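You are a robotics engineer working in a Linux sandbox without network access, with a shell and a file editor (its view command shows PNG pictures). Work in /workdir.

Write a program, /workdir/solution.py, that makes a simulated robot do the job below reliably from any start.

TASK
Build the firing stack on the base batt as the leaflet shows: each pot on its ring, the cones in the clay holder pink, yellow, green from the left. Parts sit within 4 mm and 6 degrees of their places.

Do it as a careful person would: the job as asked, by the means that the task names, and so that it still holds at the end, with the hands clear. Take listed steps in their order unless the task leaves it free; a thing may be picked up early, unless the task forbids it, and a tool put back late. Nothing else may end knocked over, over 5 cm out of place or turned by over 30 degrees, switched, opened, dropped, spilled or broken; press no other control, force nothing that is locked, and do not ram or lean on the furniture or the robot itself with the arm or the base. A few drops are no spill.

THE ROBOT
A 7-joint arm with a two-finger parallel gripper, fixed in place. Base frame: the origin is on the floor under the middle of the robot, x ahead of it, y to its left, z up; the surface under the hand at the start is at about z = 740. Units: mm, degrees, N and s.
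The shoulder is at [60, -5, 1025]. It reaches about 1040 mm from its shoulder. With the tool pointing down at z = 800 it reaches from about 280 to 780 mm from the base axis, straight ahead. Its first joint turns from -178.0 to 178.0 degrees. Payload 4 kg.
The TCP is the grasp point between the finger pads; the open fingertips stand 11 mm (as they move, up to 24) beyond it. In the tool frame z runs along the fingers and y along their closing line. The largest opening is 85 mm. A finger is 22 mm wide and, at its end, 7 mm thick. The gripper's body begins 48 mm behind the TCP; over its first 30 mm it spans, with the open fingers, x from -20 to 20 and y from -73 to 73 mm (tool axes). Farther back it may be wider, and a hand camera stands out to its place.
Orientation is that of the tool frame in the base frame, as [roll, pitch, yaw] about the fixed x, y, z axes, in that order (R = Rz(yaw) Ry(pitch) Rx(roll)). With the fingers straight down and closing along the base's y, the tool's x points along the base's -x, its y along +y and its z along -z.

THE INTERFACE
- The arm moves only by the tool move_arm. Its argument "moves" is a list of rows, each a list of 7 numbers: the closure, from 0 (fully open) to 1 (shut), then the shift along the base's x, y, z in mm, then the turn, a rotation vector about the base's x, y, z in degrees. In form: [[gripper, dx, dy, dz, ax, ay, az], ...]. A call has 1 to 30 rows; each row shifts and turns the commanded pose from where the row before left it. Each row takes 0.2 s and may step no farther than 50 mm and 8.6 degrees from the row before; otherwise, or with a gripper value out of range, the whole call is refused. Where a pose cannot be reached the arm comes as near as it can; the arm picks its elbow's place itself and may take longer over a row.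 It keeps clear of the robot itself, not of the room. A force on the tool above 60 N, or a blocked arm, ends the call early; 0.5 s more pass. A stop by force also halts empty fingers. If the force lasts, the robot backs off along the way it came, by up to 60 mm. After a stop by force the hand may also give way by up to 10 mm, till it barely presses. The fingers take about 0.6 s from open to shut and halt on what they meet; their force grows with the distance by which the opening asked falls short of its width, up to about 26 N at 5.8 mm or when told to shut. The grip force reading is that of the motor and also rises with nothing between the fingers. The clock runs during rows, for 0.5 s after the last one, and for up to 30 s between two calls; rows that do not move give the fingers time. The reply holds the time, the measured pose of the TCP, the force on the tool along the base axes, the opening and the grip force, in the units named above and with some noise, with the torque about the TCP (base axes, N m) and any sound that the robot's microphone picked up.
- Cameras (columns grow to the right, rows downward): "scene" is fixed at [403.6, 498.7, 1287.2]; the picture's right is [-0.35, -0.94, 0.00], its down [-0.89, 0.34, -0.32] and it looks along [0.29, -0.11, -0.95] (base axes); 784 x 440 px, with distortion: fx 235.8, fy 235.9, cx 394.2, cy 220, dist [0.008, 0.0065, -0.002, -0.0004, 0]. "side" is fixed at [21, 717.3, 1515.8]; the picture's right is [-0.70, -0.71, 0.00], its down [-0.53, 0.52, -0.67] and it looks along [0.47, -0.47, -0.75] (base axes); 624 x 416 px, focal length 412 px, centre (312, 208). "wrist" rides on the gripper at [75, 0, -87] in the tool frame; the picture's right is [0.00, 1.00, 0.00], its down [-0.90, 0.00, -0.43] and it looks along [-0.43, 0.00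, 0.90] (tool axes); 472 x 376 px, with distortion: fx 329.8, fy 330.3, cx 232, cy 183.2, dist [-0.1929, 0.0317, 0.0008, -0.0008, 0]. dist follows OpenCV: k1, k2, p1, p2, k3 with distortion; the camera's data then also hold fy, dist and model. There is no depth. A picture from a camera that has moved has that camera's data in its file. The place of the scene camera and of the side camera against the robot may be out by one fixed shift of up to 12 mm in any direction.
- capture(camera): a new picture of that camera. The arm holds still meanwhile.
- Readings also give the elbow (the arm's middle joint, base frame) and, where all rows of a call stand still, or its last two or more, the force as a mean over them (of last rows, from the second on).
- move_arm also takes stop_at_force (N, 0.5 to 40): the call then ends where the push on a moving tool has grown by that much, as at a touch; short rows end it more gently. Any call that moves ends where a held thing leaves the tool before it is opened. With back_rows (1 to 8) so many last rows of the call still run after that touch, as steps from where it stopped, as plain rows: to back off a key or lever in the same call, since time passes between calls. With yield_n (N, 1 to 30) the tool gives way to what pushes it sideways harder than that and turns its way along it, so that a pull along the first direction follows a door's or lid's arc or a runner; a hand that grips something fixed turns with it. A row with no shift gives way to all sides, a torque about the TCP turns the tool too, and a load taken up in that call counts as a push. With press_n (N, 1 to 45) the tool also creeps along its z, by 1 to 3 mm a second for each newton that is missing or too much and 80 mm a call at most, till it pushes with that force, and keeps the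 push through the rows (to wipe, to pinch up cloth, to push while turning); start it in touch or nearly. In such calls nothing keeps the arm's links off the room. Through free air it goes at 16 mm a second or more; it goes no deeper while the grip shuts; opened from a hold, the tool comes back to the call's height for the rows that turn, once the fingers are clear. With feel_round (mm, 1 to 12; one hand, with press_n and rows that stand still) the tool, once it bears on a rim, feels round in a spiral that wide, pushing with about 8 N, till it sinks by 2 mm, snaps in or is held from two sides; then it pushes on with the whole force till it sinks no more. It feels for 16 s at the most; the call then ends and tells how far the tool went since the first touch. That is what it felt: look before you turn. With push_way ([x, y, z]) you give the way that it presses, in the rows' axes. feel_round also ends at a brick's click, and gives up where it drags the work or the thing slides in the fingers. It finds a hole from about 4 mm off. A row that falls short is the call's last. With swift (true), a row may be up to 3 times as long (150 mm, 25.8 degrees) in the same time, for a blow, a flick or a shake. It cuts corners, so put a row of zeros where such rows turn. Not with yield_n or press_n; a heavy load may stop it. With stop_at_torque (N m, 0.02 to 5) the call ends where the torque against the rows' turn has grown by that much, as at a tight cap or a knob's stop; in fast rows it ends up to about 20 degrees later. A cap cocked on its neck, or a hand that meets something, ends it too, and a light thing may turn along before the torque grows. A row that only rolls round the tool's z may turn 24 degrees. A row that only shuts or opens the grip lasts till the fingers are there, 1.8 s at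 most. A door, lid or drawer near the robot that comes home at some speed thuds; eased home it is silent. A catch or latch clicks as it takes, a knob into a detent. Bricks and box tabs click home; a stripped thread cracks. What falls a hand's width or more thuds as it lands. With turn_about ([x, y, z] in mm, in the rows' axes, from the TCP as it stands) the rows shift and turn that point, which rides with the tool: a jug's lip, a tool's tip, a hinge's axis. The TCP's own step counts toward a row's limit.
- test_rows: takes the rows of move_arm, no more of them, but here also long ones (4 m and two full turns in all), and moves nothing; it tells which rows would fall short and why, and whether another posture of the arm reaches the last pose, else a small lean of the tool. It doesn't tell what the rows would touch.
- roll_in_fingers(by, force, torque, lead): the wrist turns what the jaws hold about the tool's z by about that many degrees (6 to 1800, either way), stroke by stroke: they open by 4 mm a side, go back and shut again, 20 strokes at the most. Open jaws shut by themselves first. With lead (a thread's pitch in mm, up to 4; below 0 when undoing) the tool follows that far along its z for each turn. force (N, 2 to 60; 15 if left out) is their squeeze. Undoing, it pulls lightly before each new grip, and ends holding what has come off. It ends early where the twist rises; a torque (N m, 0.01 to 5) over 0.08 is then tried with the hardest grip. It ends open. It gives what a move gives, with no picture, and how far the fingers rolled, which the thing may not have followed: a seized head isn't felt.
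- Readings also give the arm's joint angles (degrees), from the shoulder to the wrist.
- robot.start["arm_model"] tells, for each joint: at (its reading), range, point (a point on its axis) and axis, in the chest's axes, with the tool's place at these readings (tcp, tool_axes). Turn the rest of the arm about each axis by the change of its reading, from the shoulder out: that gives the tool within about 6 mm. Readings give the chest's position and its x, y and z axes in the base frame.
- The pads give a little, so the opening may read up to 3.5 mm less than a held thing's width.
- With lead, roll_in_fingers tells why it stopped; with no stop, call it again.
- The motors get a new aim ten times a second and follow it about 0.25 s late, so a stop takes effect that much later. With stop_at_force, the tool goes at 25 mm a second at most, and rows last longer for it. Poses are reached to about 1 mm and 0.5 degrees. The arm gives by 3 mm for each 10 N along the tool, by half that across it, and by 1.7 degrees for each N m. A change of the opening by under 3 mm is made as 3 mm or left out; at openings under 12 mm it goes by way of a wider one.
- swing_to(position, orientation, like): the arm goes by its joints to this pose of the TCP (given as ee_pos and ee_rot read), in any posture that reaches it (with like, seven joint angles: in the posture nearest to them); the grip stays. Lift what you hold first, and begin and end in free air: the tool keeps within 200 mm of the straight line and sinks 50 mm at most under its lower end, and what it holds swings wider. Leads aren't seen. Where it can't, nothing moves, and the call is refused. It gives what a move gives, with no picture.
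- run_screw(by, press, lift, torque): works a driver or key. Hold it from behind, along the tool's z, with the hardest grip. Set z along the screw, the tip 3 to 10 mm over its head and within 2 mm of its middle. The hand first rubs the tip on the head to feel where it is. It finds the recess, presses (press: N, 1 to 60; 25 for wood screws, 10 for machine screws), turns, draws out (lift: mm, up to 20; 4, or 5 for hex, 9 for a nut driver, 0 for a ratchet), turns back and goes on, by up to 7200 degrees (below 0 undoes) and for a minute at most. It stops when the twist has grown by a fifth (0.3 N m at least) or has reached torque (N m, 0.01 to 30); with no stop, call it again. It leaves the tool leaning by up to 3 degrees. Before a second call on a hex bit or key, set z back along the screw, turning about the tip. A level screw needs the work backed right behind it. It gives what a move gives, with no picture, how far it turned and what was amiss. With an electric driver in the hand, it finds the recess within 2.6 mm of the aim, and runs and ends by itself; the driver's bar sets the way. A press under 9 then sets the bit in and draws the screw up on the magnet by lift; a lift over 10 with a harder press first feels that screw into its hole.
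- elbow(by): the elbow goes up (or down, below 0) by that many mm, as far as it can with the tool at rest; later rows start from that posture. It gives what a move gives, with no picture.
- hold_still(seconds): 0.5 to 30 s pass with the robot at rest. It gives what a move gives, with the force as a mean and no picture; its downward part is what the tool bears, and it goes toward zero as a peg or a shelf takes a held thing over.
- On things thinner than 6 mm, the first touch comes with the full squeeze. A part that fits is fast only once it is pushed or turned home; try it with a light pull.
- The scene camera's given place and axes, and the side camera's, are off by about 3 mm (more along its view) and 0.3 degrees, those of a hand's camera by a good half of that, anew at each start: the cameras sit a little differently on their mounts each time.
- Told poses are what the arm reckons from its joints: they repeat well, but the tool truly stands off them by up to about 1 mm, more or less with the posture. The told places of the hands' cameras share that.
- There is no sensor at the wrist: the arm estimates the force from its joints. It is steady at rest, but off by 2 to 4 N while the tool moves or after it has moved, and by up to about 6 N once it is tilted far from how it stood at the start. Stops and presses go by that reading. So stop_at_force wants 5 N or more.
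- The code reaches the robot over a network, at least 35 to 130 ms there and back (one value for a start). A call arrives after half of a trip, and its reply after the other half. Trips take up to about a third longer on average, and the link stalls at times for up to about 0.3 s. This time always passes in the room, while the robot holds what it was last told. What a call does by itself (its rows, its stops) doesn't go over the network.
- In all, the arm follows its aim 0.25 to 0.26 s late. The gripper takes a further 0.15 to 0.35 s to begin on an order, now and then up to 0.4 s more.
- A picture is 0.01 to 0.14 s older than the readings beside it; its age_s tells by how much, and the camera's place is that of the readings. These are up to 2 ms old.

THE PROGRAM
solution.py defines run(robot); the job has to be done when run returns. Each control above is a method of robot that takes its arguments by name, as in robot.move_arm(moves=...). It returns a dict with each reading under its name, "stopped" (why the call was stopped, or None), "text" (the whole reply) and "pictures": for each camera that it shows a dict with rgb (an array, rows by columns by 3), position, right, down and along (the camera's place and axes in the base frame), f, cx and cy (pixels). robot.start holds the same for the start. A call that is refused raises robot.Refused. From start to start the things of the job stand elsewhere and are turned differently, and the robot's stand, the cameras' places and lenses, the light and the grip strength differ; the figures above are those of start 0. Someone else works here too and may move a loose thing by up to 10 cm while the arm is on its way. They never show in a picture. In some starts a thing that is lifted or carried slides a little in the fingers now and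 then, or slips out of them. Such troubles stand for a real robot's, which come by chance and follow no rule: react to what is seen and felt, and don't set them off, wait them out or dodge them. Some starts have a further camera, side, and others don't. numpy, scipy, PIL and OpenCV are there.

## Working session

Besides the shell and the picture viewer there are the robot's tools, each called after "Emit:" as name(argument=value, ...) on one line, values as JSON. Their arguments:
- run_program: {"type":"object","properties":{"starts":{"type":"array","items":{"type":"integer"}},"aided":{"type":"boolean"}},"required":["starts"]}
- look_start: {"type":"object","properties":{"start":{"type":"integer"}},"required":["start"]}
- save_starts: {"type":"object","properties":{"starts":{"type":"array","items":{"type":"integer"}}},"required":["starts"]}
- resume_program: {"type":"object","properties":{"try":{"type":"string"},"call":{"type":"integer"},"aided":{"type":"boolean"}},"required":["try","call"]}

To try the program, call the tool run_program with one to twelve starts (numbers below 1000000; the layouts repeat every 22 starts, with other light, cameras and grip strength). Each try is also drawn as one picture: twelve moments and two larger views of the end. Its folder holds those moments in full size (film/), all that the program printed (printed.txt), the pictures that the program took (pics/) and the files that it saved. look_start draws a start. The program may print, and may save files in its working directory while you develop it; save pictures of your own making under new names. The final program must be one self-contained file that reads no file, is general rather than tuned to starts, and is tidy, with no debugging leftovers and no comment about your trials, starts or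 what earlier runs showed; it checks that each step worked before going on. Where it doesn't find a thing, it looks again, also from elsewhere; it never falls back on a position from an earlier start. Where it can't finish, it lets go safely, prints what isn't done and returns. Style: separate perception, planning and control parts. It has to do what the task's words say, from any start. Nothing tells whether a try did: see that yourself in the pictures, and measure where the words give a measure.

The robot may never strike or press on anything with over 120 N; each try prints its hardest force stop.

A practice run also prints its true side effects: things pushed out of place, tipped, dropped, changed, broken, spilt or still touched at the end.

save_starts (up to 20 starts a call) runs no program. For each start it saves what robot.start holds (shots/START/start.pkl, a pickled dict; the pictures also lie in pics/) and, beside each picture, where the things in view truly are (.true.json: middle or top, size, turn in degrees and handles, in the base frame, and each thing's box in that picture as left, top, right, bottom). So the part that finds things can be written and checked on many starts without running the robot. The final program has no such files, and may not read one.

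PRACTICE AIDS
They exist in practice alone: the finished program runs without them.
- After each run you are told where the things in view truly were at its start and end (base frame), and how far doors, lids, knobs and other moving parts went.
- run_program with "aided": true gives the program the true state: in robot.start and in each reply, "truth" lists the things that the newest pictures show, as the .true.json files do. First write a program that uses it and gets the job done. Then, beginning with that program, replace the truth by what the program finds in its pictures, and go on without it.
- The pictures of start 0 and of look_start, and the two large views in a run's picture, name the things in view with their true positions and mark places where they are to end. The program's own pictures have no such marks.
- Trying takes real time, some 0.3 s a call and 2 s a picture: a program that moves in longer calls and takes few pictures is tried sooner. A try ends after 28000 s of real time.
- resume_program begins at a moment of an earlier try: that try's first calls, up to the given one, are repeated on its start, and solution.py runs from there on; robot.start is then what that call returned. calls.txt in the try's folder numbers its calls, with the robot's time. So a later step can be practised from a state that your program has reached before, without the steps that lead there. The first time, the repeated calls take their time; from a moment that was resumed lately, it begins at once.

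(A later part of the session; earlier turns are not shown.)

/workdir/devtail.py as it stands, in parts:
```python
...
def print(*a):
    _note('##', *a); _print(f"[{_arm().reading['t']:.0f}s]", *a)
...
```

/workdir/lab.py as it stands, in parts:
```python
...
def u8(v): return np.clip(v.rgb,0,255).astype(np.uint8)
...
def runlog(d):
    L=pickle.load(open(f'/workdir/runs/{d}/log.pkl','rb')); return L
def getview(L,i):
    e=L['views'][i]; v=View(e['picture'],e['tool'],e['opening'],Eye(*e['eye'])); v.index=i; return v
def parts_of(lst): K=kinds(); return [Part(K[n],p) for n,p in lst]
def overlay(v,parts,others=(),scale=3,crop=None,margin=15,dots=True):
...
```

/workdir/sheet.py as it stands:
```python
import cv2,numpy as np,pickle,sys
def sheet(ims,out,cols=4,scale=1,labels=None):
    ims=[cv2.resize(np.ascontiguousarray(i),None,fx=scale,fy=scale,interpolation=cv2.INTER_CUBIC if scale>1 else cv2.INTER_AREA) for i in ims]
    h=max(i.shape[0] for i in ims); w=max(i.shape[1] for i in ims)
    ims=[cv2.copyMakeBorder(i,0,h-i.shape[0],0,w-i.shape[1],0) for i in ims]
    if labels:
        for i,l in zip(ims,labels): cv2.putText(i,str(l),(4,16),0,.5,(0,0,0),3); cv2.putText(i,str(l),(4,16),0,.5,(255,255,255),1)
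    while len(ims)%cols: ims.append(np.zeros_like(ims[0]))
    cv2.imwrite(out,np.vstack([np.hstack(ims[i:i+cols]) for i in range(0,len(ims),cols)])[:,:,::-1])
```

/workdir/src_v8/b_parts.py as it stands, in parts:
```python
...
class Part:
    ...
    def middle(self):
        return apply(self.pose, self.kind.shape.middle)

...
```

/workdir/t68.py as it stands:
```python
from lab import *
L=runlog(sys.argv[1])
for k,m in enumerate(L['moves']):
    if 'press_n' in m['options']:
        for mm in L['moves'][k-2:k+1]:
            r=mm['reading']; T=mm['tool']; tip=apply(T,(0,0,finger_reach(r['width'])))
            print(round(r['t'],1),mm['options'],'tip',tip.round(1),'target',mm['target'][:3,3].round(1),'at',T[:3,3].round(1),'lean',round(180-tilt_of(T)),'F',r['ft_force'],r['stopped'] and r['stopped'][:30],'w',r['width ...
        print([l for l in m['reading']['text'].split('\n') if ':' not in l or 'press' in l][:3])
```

Emit:
run_program(starts=[2200,2202,2204,2205,2207,2209,2210,2211], aided=true)

```text
start 2200: the program ran to its end; ended at 728 s after 426 calls; force stops 0; side effects: none; picture: runs/048_start2200/film.png
truly, at the start (base frame, mm): base batt middle [454.0, 137.0, 752.0], turned -179.0 degrees; tall kiln prop middle [385.0, 250.0, 787.0], turned 96.0 degrees; tall kiln prop middle [399.0, 419.0, 787.0], turned 133.0 degrees; tall kiln prop middle [331.0, 327.0, 787.0], turned 175.0 degrees; short kiln prop middle [683.0, 128.0, 773.0], turned -43.0 degrees; short kiln prop middle [369.0, -25.0, 773.0], turned -177.0 degrees; short kiln prop middle [297.0, -84.0, 773.0], turned -41.0 degrees; slotted shelf middle [534.0, 516.0, 762.0], turned -86.0 degrees; slotted shelf middle [565.0, -55.0, 762.0], turned -90.0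 degrees; cone holder middle [598.0, 121.0, 747.0], turned -87.0 degrees; firing cone middle [654.0, 77.0, 769.0], turned -97.0 degrees; firing cone middle [565.0, 361.0, 769.0], turned -67.0 degrees; firing cone middle [706.0, 244.0, 769.0], turned 117.0 degrees; salt jar middle [451.0, 286.0, 761.0], turned -160.0 degrees; salt jar lid middle [326.0, 456.0, 753.0], turned -148.0 degrees; bud vase middle [406.0, -101.0, 773.0], turned 12.0 degrees
truly, at the end (base frame, mm): base batt middle [455.0, 137.0, 752.0], turned -179.0 degrees; tall kiln prop middle [371.0, 193.0, 803.0], turned 96.0 degrees; tall kiln prop middle [536.0, 195.0, 803.0], turned 104.0 degrees; tall kiln prop middle [456.0, 78.0, 803.0], turned 130.0 degrees; short kiln prop middle [537.0, 195.0, 875.0], turned -27.0 degrees; short kiln prop middle [372.0, 193.0, 875.0], turned -142.0 degrees; short kiln prop middle [455.0, 78.0, 875.0], turned -40.0 degrees; slotted shelf middle [456.0, 136.0, 896.0], turned -179.0 degrees; slotted shelf middle [455.0, 135.0, 838.0], turned -179.0 degrees; cone holder middle [454.0, 186.0, 763.0], turned -179.0 degrees; firing cone middle [487.0, 192.0, 790.0], turned -58.0 degrees; firing cone middle [457.0, 191.0, 790.0], turned -59.0 degrees; firing cone middle [425.0, 186.0, 790.0], turned -179.0 degrees; salt jar middle [521.0, 114.0, 777.0], turned 170.0 degrees; salt jar lid middle [521.0, 114.0, 804.0], turned 168.0 degrees; bud vase middle [389.0, 111.0, 789.0], turned 43.0 degrees
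[307s] Setback: the tall prop was dropped.
[442s] Setback: the bowl was dropped.
[644s] Setback: the short prop was dropped.
[728s] The stack is built.

start 2202: the program ran to its end; ended at 1179 s after 577 calls; force stops 0; side effects: none; picture: runs/048_start2202/film.png
truly, at the start (base frame, mm): base batt middle [555.0, -309.0, 752.0], turned -142.0 degrees; tall kiln prop middle [417.0, -272.0, 787.0], turned -147.0 degrees; tall kiln prop middle [662.0, -204.0, 787.0], turned -44.0 degrees; tall kiln prop middle [753.0, -13.0, 787.0], turned 98.0 degrees; short kiln prop middle [410.0, -416.0, 773.0], turned -77.0 degrees; short kiln prop middle [270.0, -442.0, 773.0], turned -31.0 degrees; short kiln prop middle [491.0, -192.0, 773.0], turned -121.0 degrees; slotted shelf middle [856.0, -135.0, 762.0], turned -139.0 degrees; slotted shelf middle [467.0, -561.0, 762.0], turned -140.0 degrees; cone holder middle [647.0, -496.0, 747.0], turned -40.0 degrees; firing cone middle [755.0, -428.0, 769.0], turned 25.0 degrees; firing cone middle [725.0, -260.0, 769.0], turned 147.0 degrees; firing cone middle [803.0, -364.0, 769.0], turned -121.0 degrees; salt jar middle [624.0, -114.0, 761.0], turned -132.0 degrees; salt jar lid middle [685.0, -58.0, 753.0], turned 65.0 degrees; bud vase middle [285.0, -610.0, 773.0], turned -134.0 degrees
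truly, at the end (base frame, mm): base batt middle [555.0, -309.0, 752.0], turned -142.0 degrees; tall kiln prop middle [417.0, -272.0, 787.0], turned -147.0 degrees; tall kiln prop middle [662.0, -203.0, 787.0], turned -44.0 degrees; tall kiln prop middle [753.0, -13.0, 787.0], turned 98.0 degrees; short kiln prop middle [410.0, -416.0, 773.0], turned -77.0 degrees; short kiln prop middle [270.0, -442.0, 773.0], turned -31.0 degrees; short kiln prop middle [491.0, -192.0, 773.0], turned -121.0 degrees; slotted shelf middle [856.0, -135.0, 762.0], turned -139.0 degrees; slotted shelf middle [467.0, -561.0, 762.0], turned -140.0 degrees; cone holder middle [525.0, -270.0, 763.0], turned -142.0 degrees; firing cone middle [544.0, -250.0, 790.0], turned 98.0 degrees; firing cone middle [526.0, -270.0, 790.0], turned -142.0 degrees; firing cone middle [501.0, -283.0, 790.0], turned -22.0 degrees; salt jar middle [622.0, -288.0, 777.0], turned -154.0 degrees; salt jar lid middle [673.0, -271.0, 755.0], turned -1.0 degrees; bud vase middle [518.0, -368.0, 789.0], turned -96.0 degrees
[236s] Setback: the lid was dropped.
[511s] Setback: the lid was not found.
[791s] Setback: the lid was not found.
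[1069s] Setback: the lid was not found.
[1179s] Not done: lid, left tall prop, right tall prop, back tall prop, lower shelf, dish, cup, bowl, left short prop, right short prop, back short prop, top shelf.

start 2204: the program ran to its end; ended at 1021 s after 546 calls; force stops 0; side effects: none; picture: runs/048_start2204/film.png
truly, at the start (base frame, mm): base batt middle [459.0, 276.0, 752.0], turned -45.0 degrees; tall kiln prop middle [526.0, 109.0, 787.0], turned 139.0 degrees; tall kiln prop middle [121.0, 528.0, 787.0], turned -86.0 degrees; tall kiln prop middle [221.0, 312.0, 787.0], turned -62.0 degrees; short kiln prop middle [576.0, -17.0, 773.0], turned 14.0 degrees; short kiln prop middle [526.0, 40.0, 773.0], turned 96.0 degrees; short kiln prop middle [693.0, -82.0, 773.0], turned 111.0 degrees; slotted shelf middle [350.0, 496.0, 762.0], turned -46.0 degrees; slotted shelf middle [732.0, 148.0, 762.0], turned -46.0 degrees; cone holder middle [656.0, 300.0, 747.0], turned -98.0 degrees; firing cone middle [616.0, 378.0, 769.0], turned -171.0 degrees; firing cone middle [524.0, 504.0, 769.0], turned -70.0 degrees; firing cone middle [524.0, 386.0, 769.0], turned -43.0 degrees; salt jar middle [184.0, 390.0, 761.0], turned -119.0 degrees; salt jar lid middle [100.0, 457.0, 753.0], turned -51.0 degrees; bud vase middle [827.0, -41.0, 773.0], turned -95.0 degrees
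truly, at the end (base frame, mm): base batt middle [459.0, 276.0, 752.0], turned -45.0 degrees; tall kiln prop middle [477.0, 178.0, 803.0], turned 139.0 degrees; tall kiln prop middle [500.0, 317.0, 803.0], turned -17.0 degrees; tall kiln prop middle [361.0, 295.0, 803.0], turned -77.0 degrees; short kiln prop middle [361.0, 296.0, 875.0], turned 59.0 degrees; short kiln prop middle [477.0, 177.0, 875.0], turned 111.0 degrees; short kiln prop middle [500.0, 318.0, 875.0], turned 170.0 degrees; slotted shelf middle [460.0, 277.0, 896.0], turned -45.0 degrees; slotted shelf middle [459.0, 276.0, 838.0], turned -45.0 degrees; cone holder middle [425.0, 242.0, 763.0], turned -45.0 degrees; firing cone middle [403.0, 258.0, 790.0], turned -165.0 degrees; firing cone middle [426.0, 241.0, 790.0], turned -45.0 degrees; firing cone middle [447.0, 220.0, 790.0], turned -46.0 degrees; salt jar middle [430.0, 341.0, 777.0], turned -149.0 degrees; salt jar lid middle [430.0, 340.0, 804.0], turned -96.0 degrees; bud vase middle [523.0, 247.0, 789.0], turned -65.0 degrees
[298s] Setback: the tall prop was dropped.
[505s] Setback: the dish was dropped.
[673s] Setback: the short prop was dropped.
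[864s] Setback: the arm did not get the short prop to its place.
[1021s] The stack is built.

start 2205: the program ran to its end; ended at 793 s after 475 calls; force stops 0; side effects: none; picture: runs/048_start2205/film.png
truly, at the start (base frame, mm): base batt middle [286.0, -527.0, 752.0], turned -178.0 degrees; tall kiln prop middle [370.0, -748.0, 787.0], turned 138.0 degrees; tall kiln prop middle [270.0, -409.0, 787.0], turned 151.0 degrees; tall kiln prop middle [601.0, -463.0, 787.0], turned -137.0 degrees; short kiln prop middle [197.0, -408.0, 773.0], turned -93.0 degrees; short kiln prop middle [-14.0, -346.0, 773.0], turned -167.0 degrees; short kiln prop middle [38.0, -408.0, 773.0], turned -107.0 degrees; slotted shelf middle [603.0, -615.0, 762.0], turned -158.0 degrees; slotted shelf middle [41.0, -622.0, 762.0], turned 179.0 degrees; cone holder middle [209.0, -696.0, 747.0], turned -148.0 degrees; firing cone middle [315.0, -648.0, 769.0], turned 180.0 degrees; firing cone middle [446.0, -720.0, 769.0], turned -112.0 degrees; firing cone middle [355.0, -648.0, 769.0], turned 180.0 degrees; salt jar middle [731.0, -378.0, 761.0], turned -94.0 degrees; salt jar lid middle [675.0, -453.0, 753.0], turned -174.0 degrees; bud vase middle [132.0, -424.0, 773.0], turned -26.0 degrees
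truly, at the end (base frame, mm): base batt middle [286.0, -527.0, 752.0], turned -178.0 degrees; tall kiln prop middle [367.0, -468.0, 803.0], turned 171.0 degrees; tall kiln prop middle [289.0, -585.0, 803.0], turned 139.0 degrees; tall kiln prop middle [201.0, -474.0, 803.0], turned -164.0 degrees; short kiln prop middle [368.0, -468.0, 875.0], turned -76.0 degrees; short kiln prop middle [289.0, -586.0, 875.0], turned -134.0 degrees; short kiln prop middle [201.0, -475.0, 875.0], turned -94.0 degrees; slotted shelf middle [287.0, -528.0, 896.0], turned -178.0 degrees; slotted shelf middle [287.0, -528.0, 838.0], turned -178.0 degrees; cone holder middle [285.0, -477.0, 763.0], turned -177.0 degrees; firing cone middle [314.0, -476.0, 790.0], turned -178.0 degrees; firing cone middle [284.0, -477.0, 790.0], turned -176.0 degrees; firing cone middle [257.0, -474.0, 790.0], turned -57.0 degrees; salt jar middle [355.0, -549.0, 777.0], turned -118.0 degrees; salt jar lid middle [355.0, -549.0, 804.0], turned 158.0 degrees; bud vase middle [221.0, -554.0, 789.0], turned -24.0 degrees
[378s] Setback: the dish was dropped.
[458s] Setback: the bowl was dropped.
[527s] Setback: the fingers missed the bowl.
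[670s] Setback: the short prop was dropped.
[793s] The stack is built.

start 2207: the program ran to its end; ended at 782 s after 468 calls; force stops 0; side effects: none; picture: runs/048_start2207/film.png
truly, at the start (base frame, mm): base batt middle [487.0, -182.0, 752.0], turned -131.0 degrees; tall kiln prop middle [599.0, -66.0, 787.0], turned 49.0 degrees; tall kiln prop middle [510.0, 88.0, 787.0], turned -119.0 degrees; tall kiln prop middle [650.0, 242.0, 787.0], turned 37.0 degrees; short kiln prop middle [319.0, -241.0, 773.0], turned 23.0 degrees; short kiln prop middle [86.0, -387.0, 773.0], turned 10.0 degrees; short kiln prop middle [209.0, -304.0, 773.0], turned 15.0 degrees; slotted shelf middle [798.0, -26.0, 762.0], turned -122.0 degrees; slotted shelf middle [396.0, -435.0, 762.0], turned -143.0 degrees; cone holder middle [545.0, -348.0, 747.0], turned 149.0 degrees; firing cone middle [639.0, -212.0, 769.0], turned -140.0 degrees; firing cone middle [608.0, -306.0, 769.0], turned 156.0 degrees; firing cone middle [688.0, -276.0, 769.0], turned -77.0 degrees; salt jar middle [771.0, 186.0, 761.0], turned -127.0 degrees; salt jar lid middle [697.0, 77.0, 753.0], turned 127.0 degrees; bud vase middle [265.0, -369.0, 773.0], turned -107.0 degrees
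truly, at the end (base frame, mm): base batt middle [487.0, -182.0, 752.0], turned -131.0 degrees; tall kiln prop middle [499.0, -83.0, 803.0], turned 52.0 degrees; tall kiln prop middle [530.0, -220.0, 803.0], turned 80.0 degrees; tall kiln prop middle [390.0, -207.0, 803.0], turned 41.0 degrees; short kiln prop middle [531.0, -220.0, 875.0], turned 42.0 degrees; short kiln prop middle [500.0, -82.0, 875.0], turned 87.0 degrees; short kiln prop middle [390.0, -207.0, 875.0], turned 48.0 degrees; slotted shelf middle [489.0, -182.0, 896.0], turned -131.0 degrees; slotted shelf middle [487.0, -182.0, 838.0], turned -131.0 degrees; cone holder middle [451.0, -150.0, 763.0], turned -132.0 degrees; firing cone middle [471.0, -127.0, 790.0], turned -131.0 degrees; firing cone middle [447.0, -148.0, 790.0], turned 109.0 degrees; firing cone middle [430.0, -167.0, 790.0], turned -12.0 degrees; salt jar middle [549.0, -149.0, 777.0], turned -151.0 degrees; salt jar lid middle [549.0, -149.0, 804.0], turned 105.0 degrees; bud vase middle [463.0, -248.0, 789.0], turned -73.0 degrees
[282s] Setback: the tall prop was dropped.
[406s] Setback: the tall prop was dropped.
[570s] Setback: the shelf was dropped.
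[782s] The stack is built.

start 2209: the program ran to its end; ended at 764 s after 490 calls; force stops 0; side effects: none; picture: runs/048_start2209/film.png
truly, at the start (base frame, mm): base batt middle [262.0, -516.0, 752.0], turned -172.0 degrees; tall kiln prop middle [149.0, -390.0, 787.0], turned 153.0 degrees; tall kiln prop middle [547.0, -412.0, 787.0], turned -63.0 degrees; tall kiln prop middle [509.0, -354.0, 787.0], turned -71.0 degrees; short kiln prop middle [32.0, -389.0, 773.0], turned 149.0 degrees; short kiln prop middle [99.0, -442.0, 773.0], turned -62.0 degrees; short kiln prop middle [44.0, -484.0, 773.0], turned -178.0 degrees; slotted shelf middle [526.0, -587.0, 762.0], turned 159.0 degrees; slotted shelf middle [-5.0, -615.0, 762.0], turned 180.0 degrees; cone holder middle [137.0, -715.0, 747.0], turned 21.0 degrees; firing cone middle [262.0, -735.0, 769.0], turned -142.0 degrees; firing cone middle [453.0, -732.0, 769.0], turned 63.0 degrees; firing cone middle [286.0, -668.0, 769.0], turned -167.0 degrees; salt jar middle [617.0, -410.0, 761.0], turned -100.0 degrees; salt jar lid middle [214.0, -376.0, 753.0], turned -14.0 degrees; bud vase middle [-172.0, -421.0, 773.0], turned -86.0 degrees
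truly, at the end (base frame, mm): base batt middle [262.0, -516.0, 752.0], turned -172.0 degrees; tall kiln prop middle [270.0, -573.0, 803.0], turned 161.0 degrees; tall kiln prop middle [171.0, -471.0, 803.0], turned -100.0 degrees; tall kiln prop middle [337.0, -448.0, 803.0], turned 118.0 degrees; short kiln prop middle [172.0, -471.0, 875.0], turned 171.0 degrees; short kiln prop middle [336.0, -449.0, 875.0], turned -40.0 degrees; short kiln prop middle [269.0, -574.0, 875.0], turned -155.0 degrees; slotted shelf middle [262.0, -518.0, 896.0], turned -173.0 degrees; slotted shelf middle [262.0, -517.0, 838.0], turned -173.0 degrees; cone holder middle [255.0, -467.0, 763.0], turned -173.0 degrees; firing cone middle [285.0, -462.0, 790.0], turned -173.0 degrees; firing cone middle [257.0, -462.0, 790.0], turned -53.0 degrees; firing cone middle [228.0, -466.0, 790.0], turned -52.0 degrees; salt jar middle [331.0, -532.0, 777.0], turned -131.0 degrees; salt jar lid middle [330.0, -532.0, 804.0], turned -5.0 degrees; bud vase middle [199.0, -548.0, 789.0], turned -49.0 degrees
[150s] Setback: the yellow cone does not go home.
[320s] Setback: the lid was dropped.
[352s] Setback: the tall prop was dropped.
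[574s] Setback: the cup was dropped.
[764s] The stack is built.

start 2210: the program ran to its end; ended at 2240 s after 968 calls; force stops 0; side effects: load short broken; picture: runs/048_start2210/film.png
truly, at the start (base frame, mm): base batt middle [262.0, -435.0, 752.0], turned -180.0 degrees; tall kiln prop middle [639.0, -322.0, 787.0], turned 39.0 degrees; tall kiln prop middle [651.0, -386.0, 787.0], turned 103.0 degrees; tall kiln prop middle [295.0, -324.0, 787.0], turned -84.0 degrees; short kiln prop middle [224.0, -307.0, 773.0], turned -176.0 degrees; short kiln prop middle [-67.0, -401.0, 773.0], turned 64.0 degrees; short kiln prop middle [175.0, -309.0, 773.0], turned -26.0 degrees; slotted shelf middle [584.0, -573.0, 762.0], turned -178.0 degrees; slotted shelf middle [13.0, -576.0, 762.0], turned 178.0 degrees; cone holder middle [205.0, -644.0, 747.0], turned -145.0 degrees; firing cone middle [238.0, -567.0, 769.0], turned -49.0 degrees; firing cone middle [296.0, -652.0, 769.0], turned 143.0 degrees; firing cone middle [431.0, -676.0, 769.0], turned 71.0 degrees; salt jar middle [448.0, -440.0, 761.0], turned -19.0 degrees; salt jar lid middle [578.0, -441.0, 753.0], turned -25.0 degrees; bud vase middle [-158.0, -412.0, 773.0], turned 129.0 degrees
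truly, at the end (base frame, mm): base batt middle [262.0, -435.0, 752.0], turned -180.0 degrees; tall kiln prop middle [344.0, -379.0, 803.0], turned 9.0 degrees; tall kiln prop middle [179.0, -379.0, 803.0], turned 60.0 degrees; tall kiln prop middle [262.0, -493.0, 803.0], turned -100.0 degrees; short kiln prop middle [12501.0, -11971.0, -60010.0], turned -166.0 degrees; short kiln prop middle [345.0, -378.0, 875.0], turned 124.0 degrees; short kiln prop middle [179.0, -379.0, 875.0], turned 28.0 degrees; slotted shelf middle [584.0, -573.0, 762.0], turned -178.0 degrees; slotted shelf middle [262.0, -436.0, 838.0], turned 180.0 degrees; cone holder middle [262.0, -387.0, 763.0], turned -180.0 degrees; firing cone middle [294.0, -382.0, 790.0], turned -60.0 degrees; firing cone middle [261.0, -387.0, 790.0], turned -180.0 degrees; firing cone middle [231.0, -387.0, 790.0], turned -179.0 degrees; salt jar middle [328.0, -459.0, 777.0], turned -34.0 degrees; salt jar lid middle [328.0, -459.0, 804.0], turned -40.0 degrees; bud vase middle [196.0, -460.0, 789.0], turned 175.0 degrees
[298s] Setback: the tall prop was dropped.
[487s] Setback: the short prop was dropped.
[566s] Setback: the short prop was dropped.
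[1294s] Setback: the short prop does not stay in place.
[1369s] Setback: the hand met something on its way to the short prop.
[1815s] Setback: the short prop was not found.
[2110s] Setback: the short prop was not found.
[2240s] Not done: back short prop, top shelf.

start 2211: the program ran to its end; ended at 713 s after 450 calls; force stops 0; side effects: none; picture: runs/048_start2211/film.png
truly, at the start (base frame, mm): base batt middle [473.0, -8.0, 752.0], turned -1.0 degrees; tall kiln prop middle [365.0, 302.0, 787.0], turned 161.0 degrees; tall kiln prop middle [547.0, 400.0, 787.0], turned -34.0 degrees; tall kiln prop middle [358.0, 152.0, 787.0], turned -119.0 degrees; short kiln prop middle [493.0, -122.0, 773.0], turned 112.0 degrees; short kiln prop middle [369.0, -189.0, 773.0], turned -168.0 degrees; short kiln prop middle [524.0, -191.0, 773.0], turned 27.0 degrees; slotted shelf middle [625.0, 216.0, 762.0], turned -89.0 degrees; slotted shelf middle [633.0, -342.0, 762.0], turned -91.0 degrees; cone holder middle [663.0, -132.0, 747.0], turned -109.0 degrees; firing cone middle [732.0, -69.0, 769.0], turned 86.0 degrees; firing cone middle [734.0, -10.0, 769.0], turned 142.0 degrees; firing cone middle [734.0, 102.0, 769.0], turned 9.0 degrees; salt jar middle [460.0, 293.0, 761.0], turned -151.0 degrees; salt jar lid middle [412.0, 418.0, 753.0], turned -19.0 degrees; bud vase middle [448.0, -438.0, 773.0], turned 131.0 degrees
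truly, at the end (base frame, mm): base batt middle [473.0, -8.0, 752.0], turned -1.0 degrees; tall kiln prop middle [556.0, -66.0, 803.0], turned 115.0 degrees; tall kiln prop middle [390.0, -63.0, 803.0], turned -75.0 degrees; tall kiln prop middle [474.0, 50.0, 803.0], turned -134.0 degrees; short kiln prop middle [389.0, -63.0, 875.0], turned 111.0 degrees; short kiln prop middle [475.0, 51.0, 875.0], turned -130.0 degrees; short kiln prop middle [556.0, -66.0, 875.0], turned 38.0 degrees; slotted shelf middle [473.0, -7.0, 896.0], turned -1.0 degrees; slotted shelf middle [473.0, -8.0, 838.0], turned -1.0 degrees; cone holder middle [473.0, -57.0, 763.0], turned -1.0 degrees; firing cone middle [441.0, -61.0, 790.0], turned 119.0 degrees; firing cone middle [471.0, -61.0, 790.0], turned 119.0 degrees; firing cone middle [503.0, -57.0, 790.0], turned -1.0 degrees; salt jar middle [408.0, 17.0, 777.0], turned 174.0 degrees; salt jar lid middle [408.0, 17.0, 804.0], turned -65.0 degrees; bud vase middle [539.0, 16.0, 789.0], turned 175.0 degrees
[275s] Setback: the tall prop was dropped.
[531s] Setback: the short prop was dropped.
[607s] Setback: the short prop was dropped.
[713s] The stack is built.
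```

```bash
cd /workdir; f(){ grep -v "drop_toppled\|INSP True\|track inspect\|stack ok\|  held\|verify\|stopover \|track take\|track build\|track locate\|search\|examine" | cut -c1-165; }; sed -n '/566.* ## /,/1815/p' runs/048_start2210/notes.txt | f | head -70; python3 t68.py 048_start2210 | grep press | cut -c1-220
```

```text
 566.0 v149 ## Setback: the short prop was dropped.
 567.4 v149 ELBOW 1.4s (-19 16 55 96 -2 72 -76) (-33 13 36 96 4 72 -83) z 1429.0 1433.7 tool (-0.2 -0.1 0.0) (0.0 0.1 -0.0) w 0.0 0.0 None []
 796.4 v189 find_again False short prop (175.6 -309.5 740.4) tilt 0 [81s cpu]
 796.4 v189 find_again True short prop (166.8 -298.7 755.9) tilt 91 [121s cpu]
 814.9 v191 inspect open 3 
 838.5 v192   track approach short prop ok s0.50 d (-1.0 -0.2 -0.1) (0.0 0.0 0.1)
 845.4 v194 take short prop w 65.9 cost 4.6 lean 90 polar (-72 284 795 110) q (-86 32 4 128 -31 37 -24) STOPOVER 
 853.8 v195   move STOP stopped in row 12: the force on the tool changed left (0.3 -0.2 -13.3) F (3.1 1.2 1.0) w 65.9 
 856.7 v196   track set_aside short prop ok s0.89 d (-0.2 -0.4 -0.1) (0.2 0.2 0.1)
 856.7 v196 set_aside (-44 -424 754) tilt 91 
 861.5 v197   track approach short prop ok s0.87 d (-0.7 1.5 -0.2) (0.0 0.0 0.4)
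 868.2 v199 take short prop w 26.9 cost 1.7 lean 45 polar (-110 412 796 65) q (-136 46 9 121 -73 55 -16) STOPOVER 
 876.6 v200   move STOP stopped in row 11: the force on the tool changed left (-0.4 0.4 -15.1) F (-0.2 -1.9 -0.2) w 26.9 
 879.3 v201   track set_aside short prop ok s0.88 d (-3.4 2.5 -1.3) (0.3 0.1 -0.0)
 879.3 v201 set_aside (-67 -401 740) tilt 0 
 881.7 v201 ELBOW 2.4s (-48 64 59 86 -11 72 -110) (-67 53 20 84 19 75 -136) z 1201.0 1276.1 tool (-0.9 -1.0 -0.1) (0.4 -0.1 0.1) w 35.9 35.9 None []
 886.4 v202   track approach short prop ok s0.83 d (-1.2 0.1 -0.0) (-0.0 -0.0 -0.6)
 893.6 v204 take short prop w 26.9 cost 0.0 lean 0 polar (-108 421 818 183) q (-124 36 -22 109 21 40 -16) 
 902.3 v206   move STOP stopped in row 12: the force on the tool changed left (0.2 0.3 -11.8) F (2.0 -1.2 0.7) w 26.9 
 902.3 v207 seat True 
 905.5 v208 build right short prop (0.8 -0.3 0.3)(-0.1 -0.1 -0.0) [21s cpu]
 925.7 v211 ELBOW 10.6s (-93 37 -57 78 31 81 41) (-75 28 -22 78 10 75 58) z 1363.0 1396.2 tool (1.0 0.9 0.0) (0.2 0.2 0.2) w 85.0 85.0 None []
 999.5 v227 ELBOW 13.4s (-74 32 -57 70 26 92 69) (-58 24 -24 70 10 88 82) z 1386.0 1411.0 tool (0.0 0.0 0.1) (-0.0 -0.0 -0.1) w 85.0 85.0 None []
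1036.9 v233 find_again True short prop (522.0 -726.3 753.4) tilt 90 [66s cpu]
1069.1 v234   track approach short prop ok s0.46 d (-0.9 0.1 -0.0) (0.0 -0.0 -0.1)
1118.4 v243 find_again True short prop (487.3 -747.2 740.1) tilt 0 [34s cpu]
1131.5 v244   track approach short prop LOST s0.29 d (0.0 0.0 0.0) (-0.0 -0.0 -0.0)
1171.3 v251 find_again True short prop (487.3 -747.4 740.1) tilt 0 [25s cpu]
1179.3 v252   track approach short prop ok s0.35 d (-6.4 4.9 -0.0) (-0.0 0.0 -3.0)
1211.8 v259 find_again True short prop (487.5 -747.2 740.1) tilt 0 [23s cpu]
1224.5 v260   track approach short prop LOST s0.32 d (0.0 0.0 0.0) (0.0 0.0 0.0)
1262.2 v267 find_again True short prop (522.0 -725.9 753.4) tilt 90 [23s cpu]
1294.4 v268   track approach short prop ok s0.45 d (-0.8 -0.4 0.0) (-0.0 0.0 -1.0)
1294.4 v268 ## Setback: the short prop does not stay in place.
1341.3 v277 find_again True short prop (487.4 -747.4 740.0) tilt 0 [31s cpu]
1358.4 v279 inspect open 2 
1363.2 v280   track approach short prop ok s0.36 d (-6.8 0.7 -0.0) (-0.0 -0.0 -0.0)
1365.0 v281   track approach short prop ok s0.35 d (-0.1 -0.1 0.0) (0.0 -0.0 -0.0)
1366.4 v281   move STOP stopped in row 3: the force on the tool changed  left (44.9 -12.4 -37.6) F (3.0 -0.7 0.0) w 49.1 
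1368.9 v281 ## Setback: the hand met something on its way to the short prop.
1401.6 v288 find_again True short prop (525.5 -741.6 753.4) tilt 90 [23s cpu]
1419.1 v290 inspect open 2 
1453.1 v291   track approach short prop ok s0.46 d (-0.8 0.0 0.0) (0.0 -0.0 0.3)
1490.6 v298 find_again True short prop (525.2 -741.6 753.4) tilt 90 [24s cpu]
1500.4 v299   track approach short prop ok s0.45 d (-0.3 0.3 0.0) (-0.0 0.0 -0.0)
1513.8 v299 slide short prop (460.9 -697.5 753.4) F (1.0 -3.6 -0.3) 
1565.4 v308 find_again True short prop (527.2 -754.0 753.3) tilt 90 [35s cpu]
1597.6 v309   track approach short prop ok s0.48 d (-0.9 0.3 0.0) (0.0 -0.0 0.1)
1635.5 v316 find_again True short prop (490.0 -770.5 740.1) tilt 0 [24s cpu]
1644.2 v317   track approach short prop LOST s0.33 d (0.0 0.0 0.0) (-0.0 0.0 0.0)
1693.8 v326 find_again True short prop (453.6 -771.0 753.5) tilt 90 [28s cpu]
1725.3 v327   track approach short prop LOST s0.32 d (0.0 0.0 0.0) (-0.0 -0.0 -0.0)
1509.8 {'press_n': 6.0, 'push_way': [0, 0, -1]} tip [ 443.4 -682.8  740.6] target [ 442.4 -670.2  783.9] at [ 445.7 -671.7  762.2] lean 28 F [2.7, -3.8, 3.5] None w 17.6
```

```bash
cd /workdir; python3 - <<'E'
from lab import *
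ims=[];lab=[]
for d,idx,name in (('048_start2210',(232,233,234,244,299,316),'short prop'),('048_start2202',(),'lid')):
    L=runlog(d)
    for i in idx:
        v=getview(L,i); P=[p for p in parts_of(L['views'][i]['parts']) if p.kind.name==name and p.middle[2]<800]; ims.append(overlay(v,P,[],scale=1,crop='all')); lab.append(f"{d[9:]} v{i}")
        print(i,[(t.get('middle') or t.get('top')) for t in L['views'][i]['truth'] if 'short' in t['name']])
txt=open('runs/048_start2202/notes.txt').read().split('DROP')[1]
print('\n'.join(l[:150] for l in txt.split('\n') if 'drop_t' not in l)[:1500])
i=int([l for l in txt.split('\n') if ' search ' in l][0].split()[1][1:])
for k in (i-2,i-1,i): ims.append(u8(getview(L,k))); lab.append(f'2202 v{k}')
sheet(ims,'v/a.png',3,1,lab)
E
```

```text
232 [None, None, None]
233 [None, None, None]
234 [None, None, None]
244 [None, None, None]
299 [None, None, None]
316 [None, None, None]
 lid row 8/14 z 906 to go 18
 235.7 v60  ## Setback: the lid was dropped.
 235.7 v60  verify lid s0.00  
 245.8 v63  search lid [('(672 -271 740)', 0), ('(667 -273 756)', 0)] 
 253.1 v65  examine lid s0.21 (670.3 -266.6 753.5) tilt 0 
 264.2 v67  examine lid s0.28 (679.6 -271.9 763.2) tilt 40 
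 264.2 v67  verify lid s0.28 (671.1 -270.5 752.8) tilt 40 yaw 2 [11s cpu]
 300.4 v77  search lid [('(671 -268 740)', 0), ('(678 -284 740)', 0), ('(673 -253 740)', 0)] 
 309.4 v79  examine lid s0.23 (671.6 -270.7 753.5) tilt 0 [6s cpu]
 321.1 v81  examine lid s0.25 (671.9 -270.0 753.5) tilt 0 [7s cpu]
 333.8 v83  examine lid s0.21 (670.7 -266.8 753.5) tilt 0 [7s cpu]
 333.8 v83  verify lid s0.25 (671.9 -270.0 740.0) tilt 0 yaw -0 [20s cpu]
 333.8 v83  find_again False lid (621.5 -286.7 858.8) tilt 0 [34s cpu]
 347.9 v85    stack ok s0.74 d (0.3 -0.2 -0.5) (0.0 -0.0 -0.1)
 347.9 v85    track inspect vase ok s0.81 d (-0.1 -0.0 -0.0) (0.0 0.2 -0.0)
 347.9 v85    INSP True vase (0.1 -0.4 1.5)(-0.1 0.1 0.0)
 347.9 v85    track inspect jar ok s0.88 d (0.2 -0.1 0.0) (-0.1 -0.2 -0.0)
 347.9 v85    INSP True jar (1.0 0.1 1.3)(0.1 -0.5 0.0)
 347.9 v85    track inspect green cone ok s0.93 d (-0.3 0.3 0.2) (-0.0 0.4 0.1)
 347.9 v85    INSP True green cone (0.8 -0.0 0.7)(0.3 -0.0 -0.0)
 347.9 v85    track inspect yellow cone ok s0.78 d (0.2 0.1 0.0) (0.0 -0.2 0.2)
 347.9 v85    INSP True yellow cone (-0.5 -0.9 0.5)(0.3 0.5 0.7)
 347.9 v85    track inspect pink cone ok s0.80 d (-0.1 -0.0 0.2) (0.1 0.0
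```

View /workdir/v/a.png

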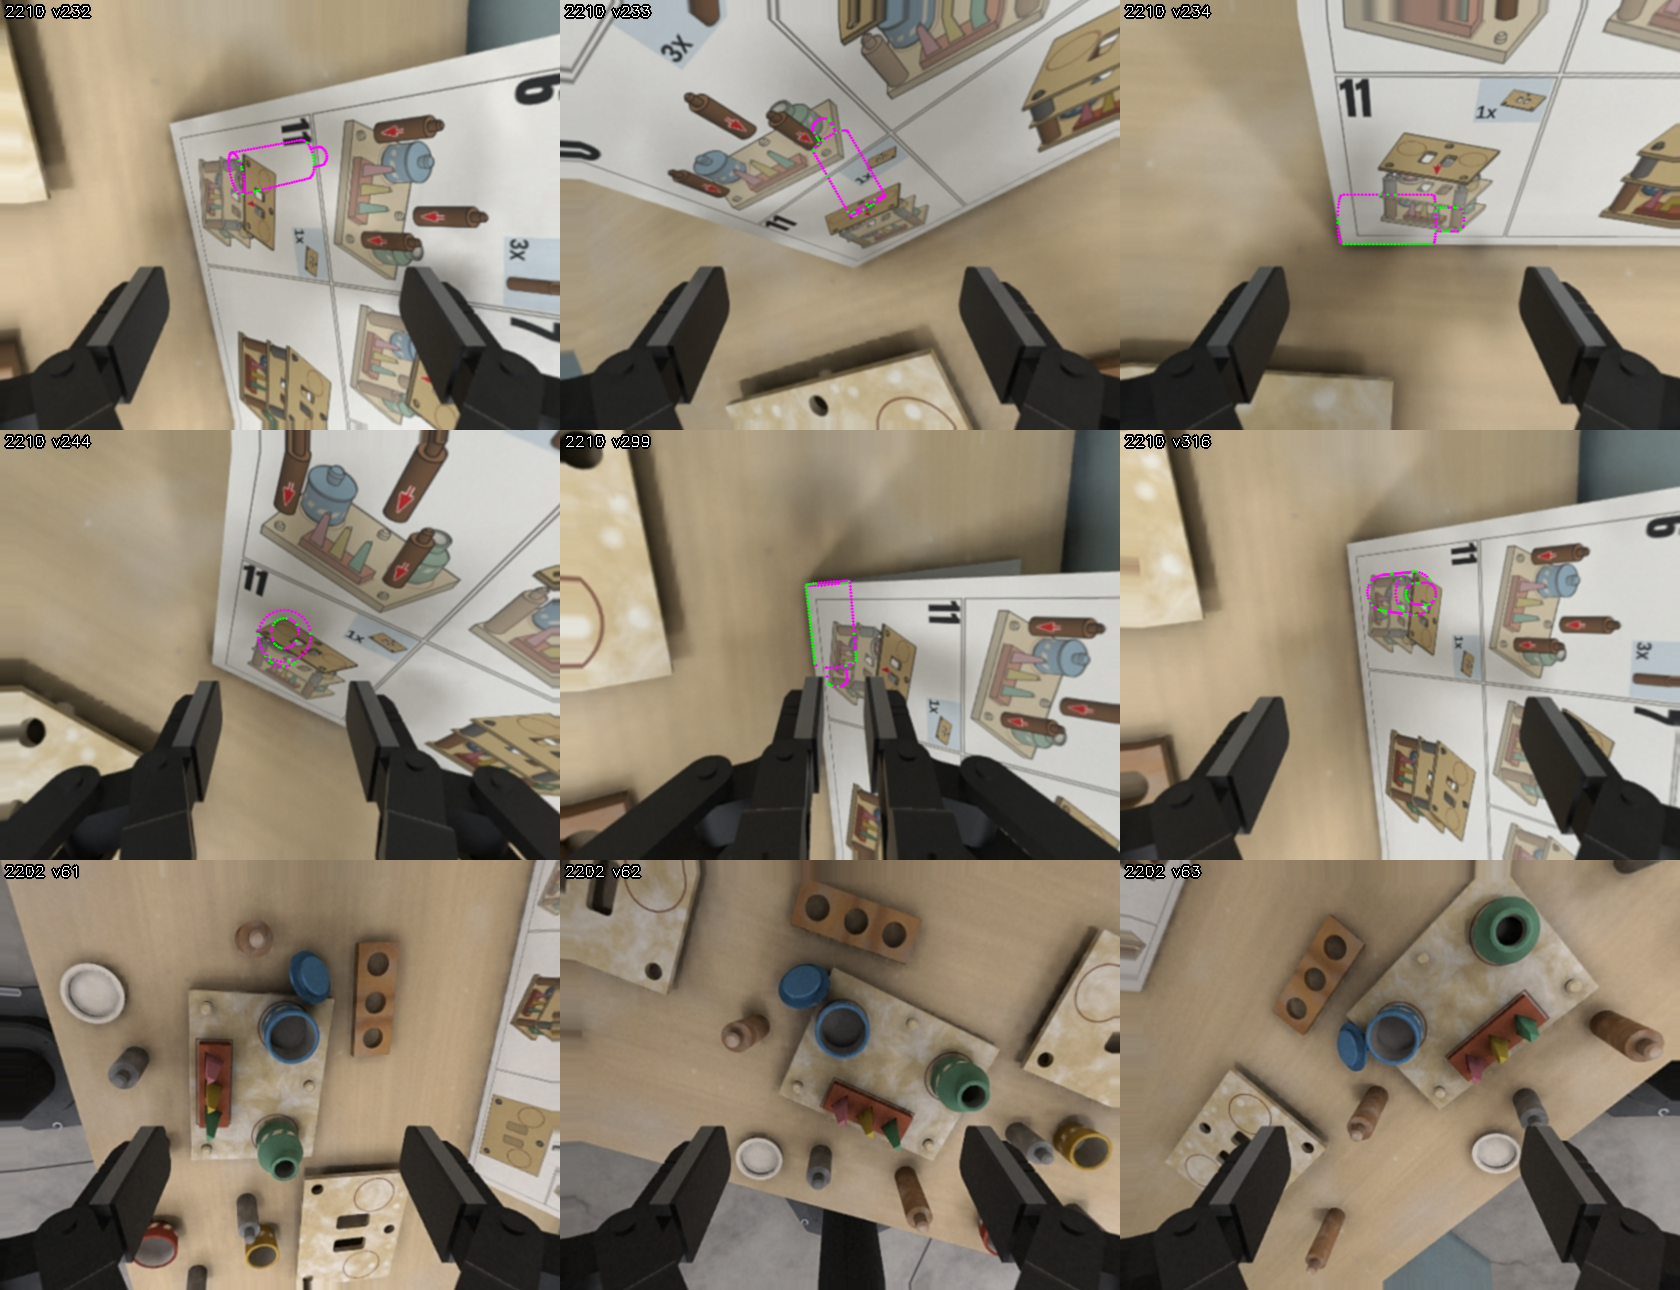

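```bash
cd /workdir && cat build.sh && wc -l src/*.py && awk 'length > 120 {print FILENAME": "FNR": "length}' src/*.py; ls
```

```text
#!/bin/bash
cd /workdir; python3 - "$1" <<'PY'
import glob,sys
s='\n\n'.join(open(f).read().rstrip('\n')+'\n' for f in sorted(glob.glob('src/*.py')))
if sys.argv[1]!='final': s+=open('devtail.py').read()
compile(s,'solution.py','exec'); open('solution.py','w').write(s); print(s.count('\n'),'lines')
PY
   245 src/a_geometry.py
    38 src/b_hand.py
   163 src/b_parts.py
    98 src/c_view.py
   160 src/c_xfit.py
   310 src/c_yfind.py
    70 src/d_kinematics.py
   312 src/e_planner.py
    95 src/f_arm.py
   541 src/g_builder.py
  2032 total
src/e_planner.py: 73: 121
a.txt
b.txt
build.sh
core0.py
dev.py
devtail.py
ed.py
ev.py
ev2.py
ev3.py
ev4.sh
exp1.py
faults.py
faults2.py
faults3.py
faults4.py
faults5.py
geo.py
lab.py
light.pkl
main_explore.py
main_survey.py
p_flat.pkl
pics
runs
sheet.py
shots
sights.pkl
solution.py
src
src_v1
src_v2
src_v3
src_v4
src_v5
src_v6
src_v7
src_v8
start0
state.py
t1.py
t10.py
t11.py
t12.py
t13.py
t14.py
t15.py
t16.py
t17.py
t18.py
t19.py
t2.py
t20.py
t21.py
t22.py
t23.py
t24.py
t25.py
t26.py
t27.py
t28.py
t29.py
t3.py
t30.py
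t31.py
t32.py
t33.py
t34.py
t35.py
t36.py
t37.py
t38.py
t39.py
t4.py
t40.py
t41.py
t42.py
t43.py
t44.py
t45.py
t46.py
t47.py
t48.py
t49.py
t5.py
t50.py
t51.py
t52.py
t53.py
t54.py
t55.py
t56.py
t57.py
t58.py
t59.py
t6.py
t60.py
t61.py
t62.py
t63.py
t64.py
t65.py
t66.py
t67.py
t68.py
t69.py
t7.py
t70.py
t71.py
t72.py
t73.py
t74.py
t75.py
t8.py
t9.py
tl.py
v
wreck.pkl
```

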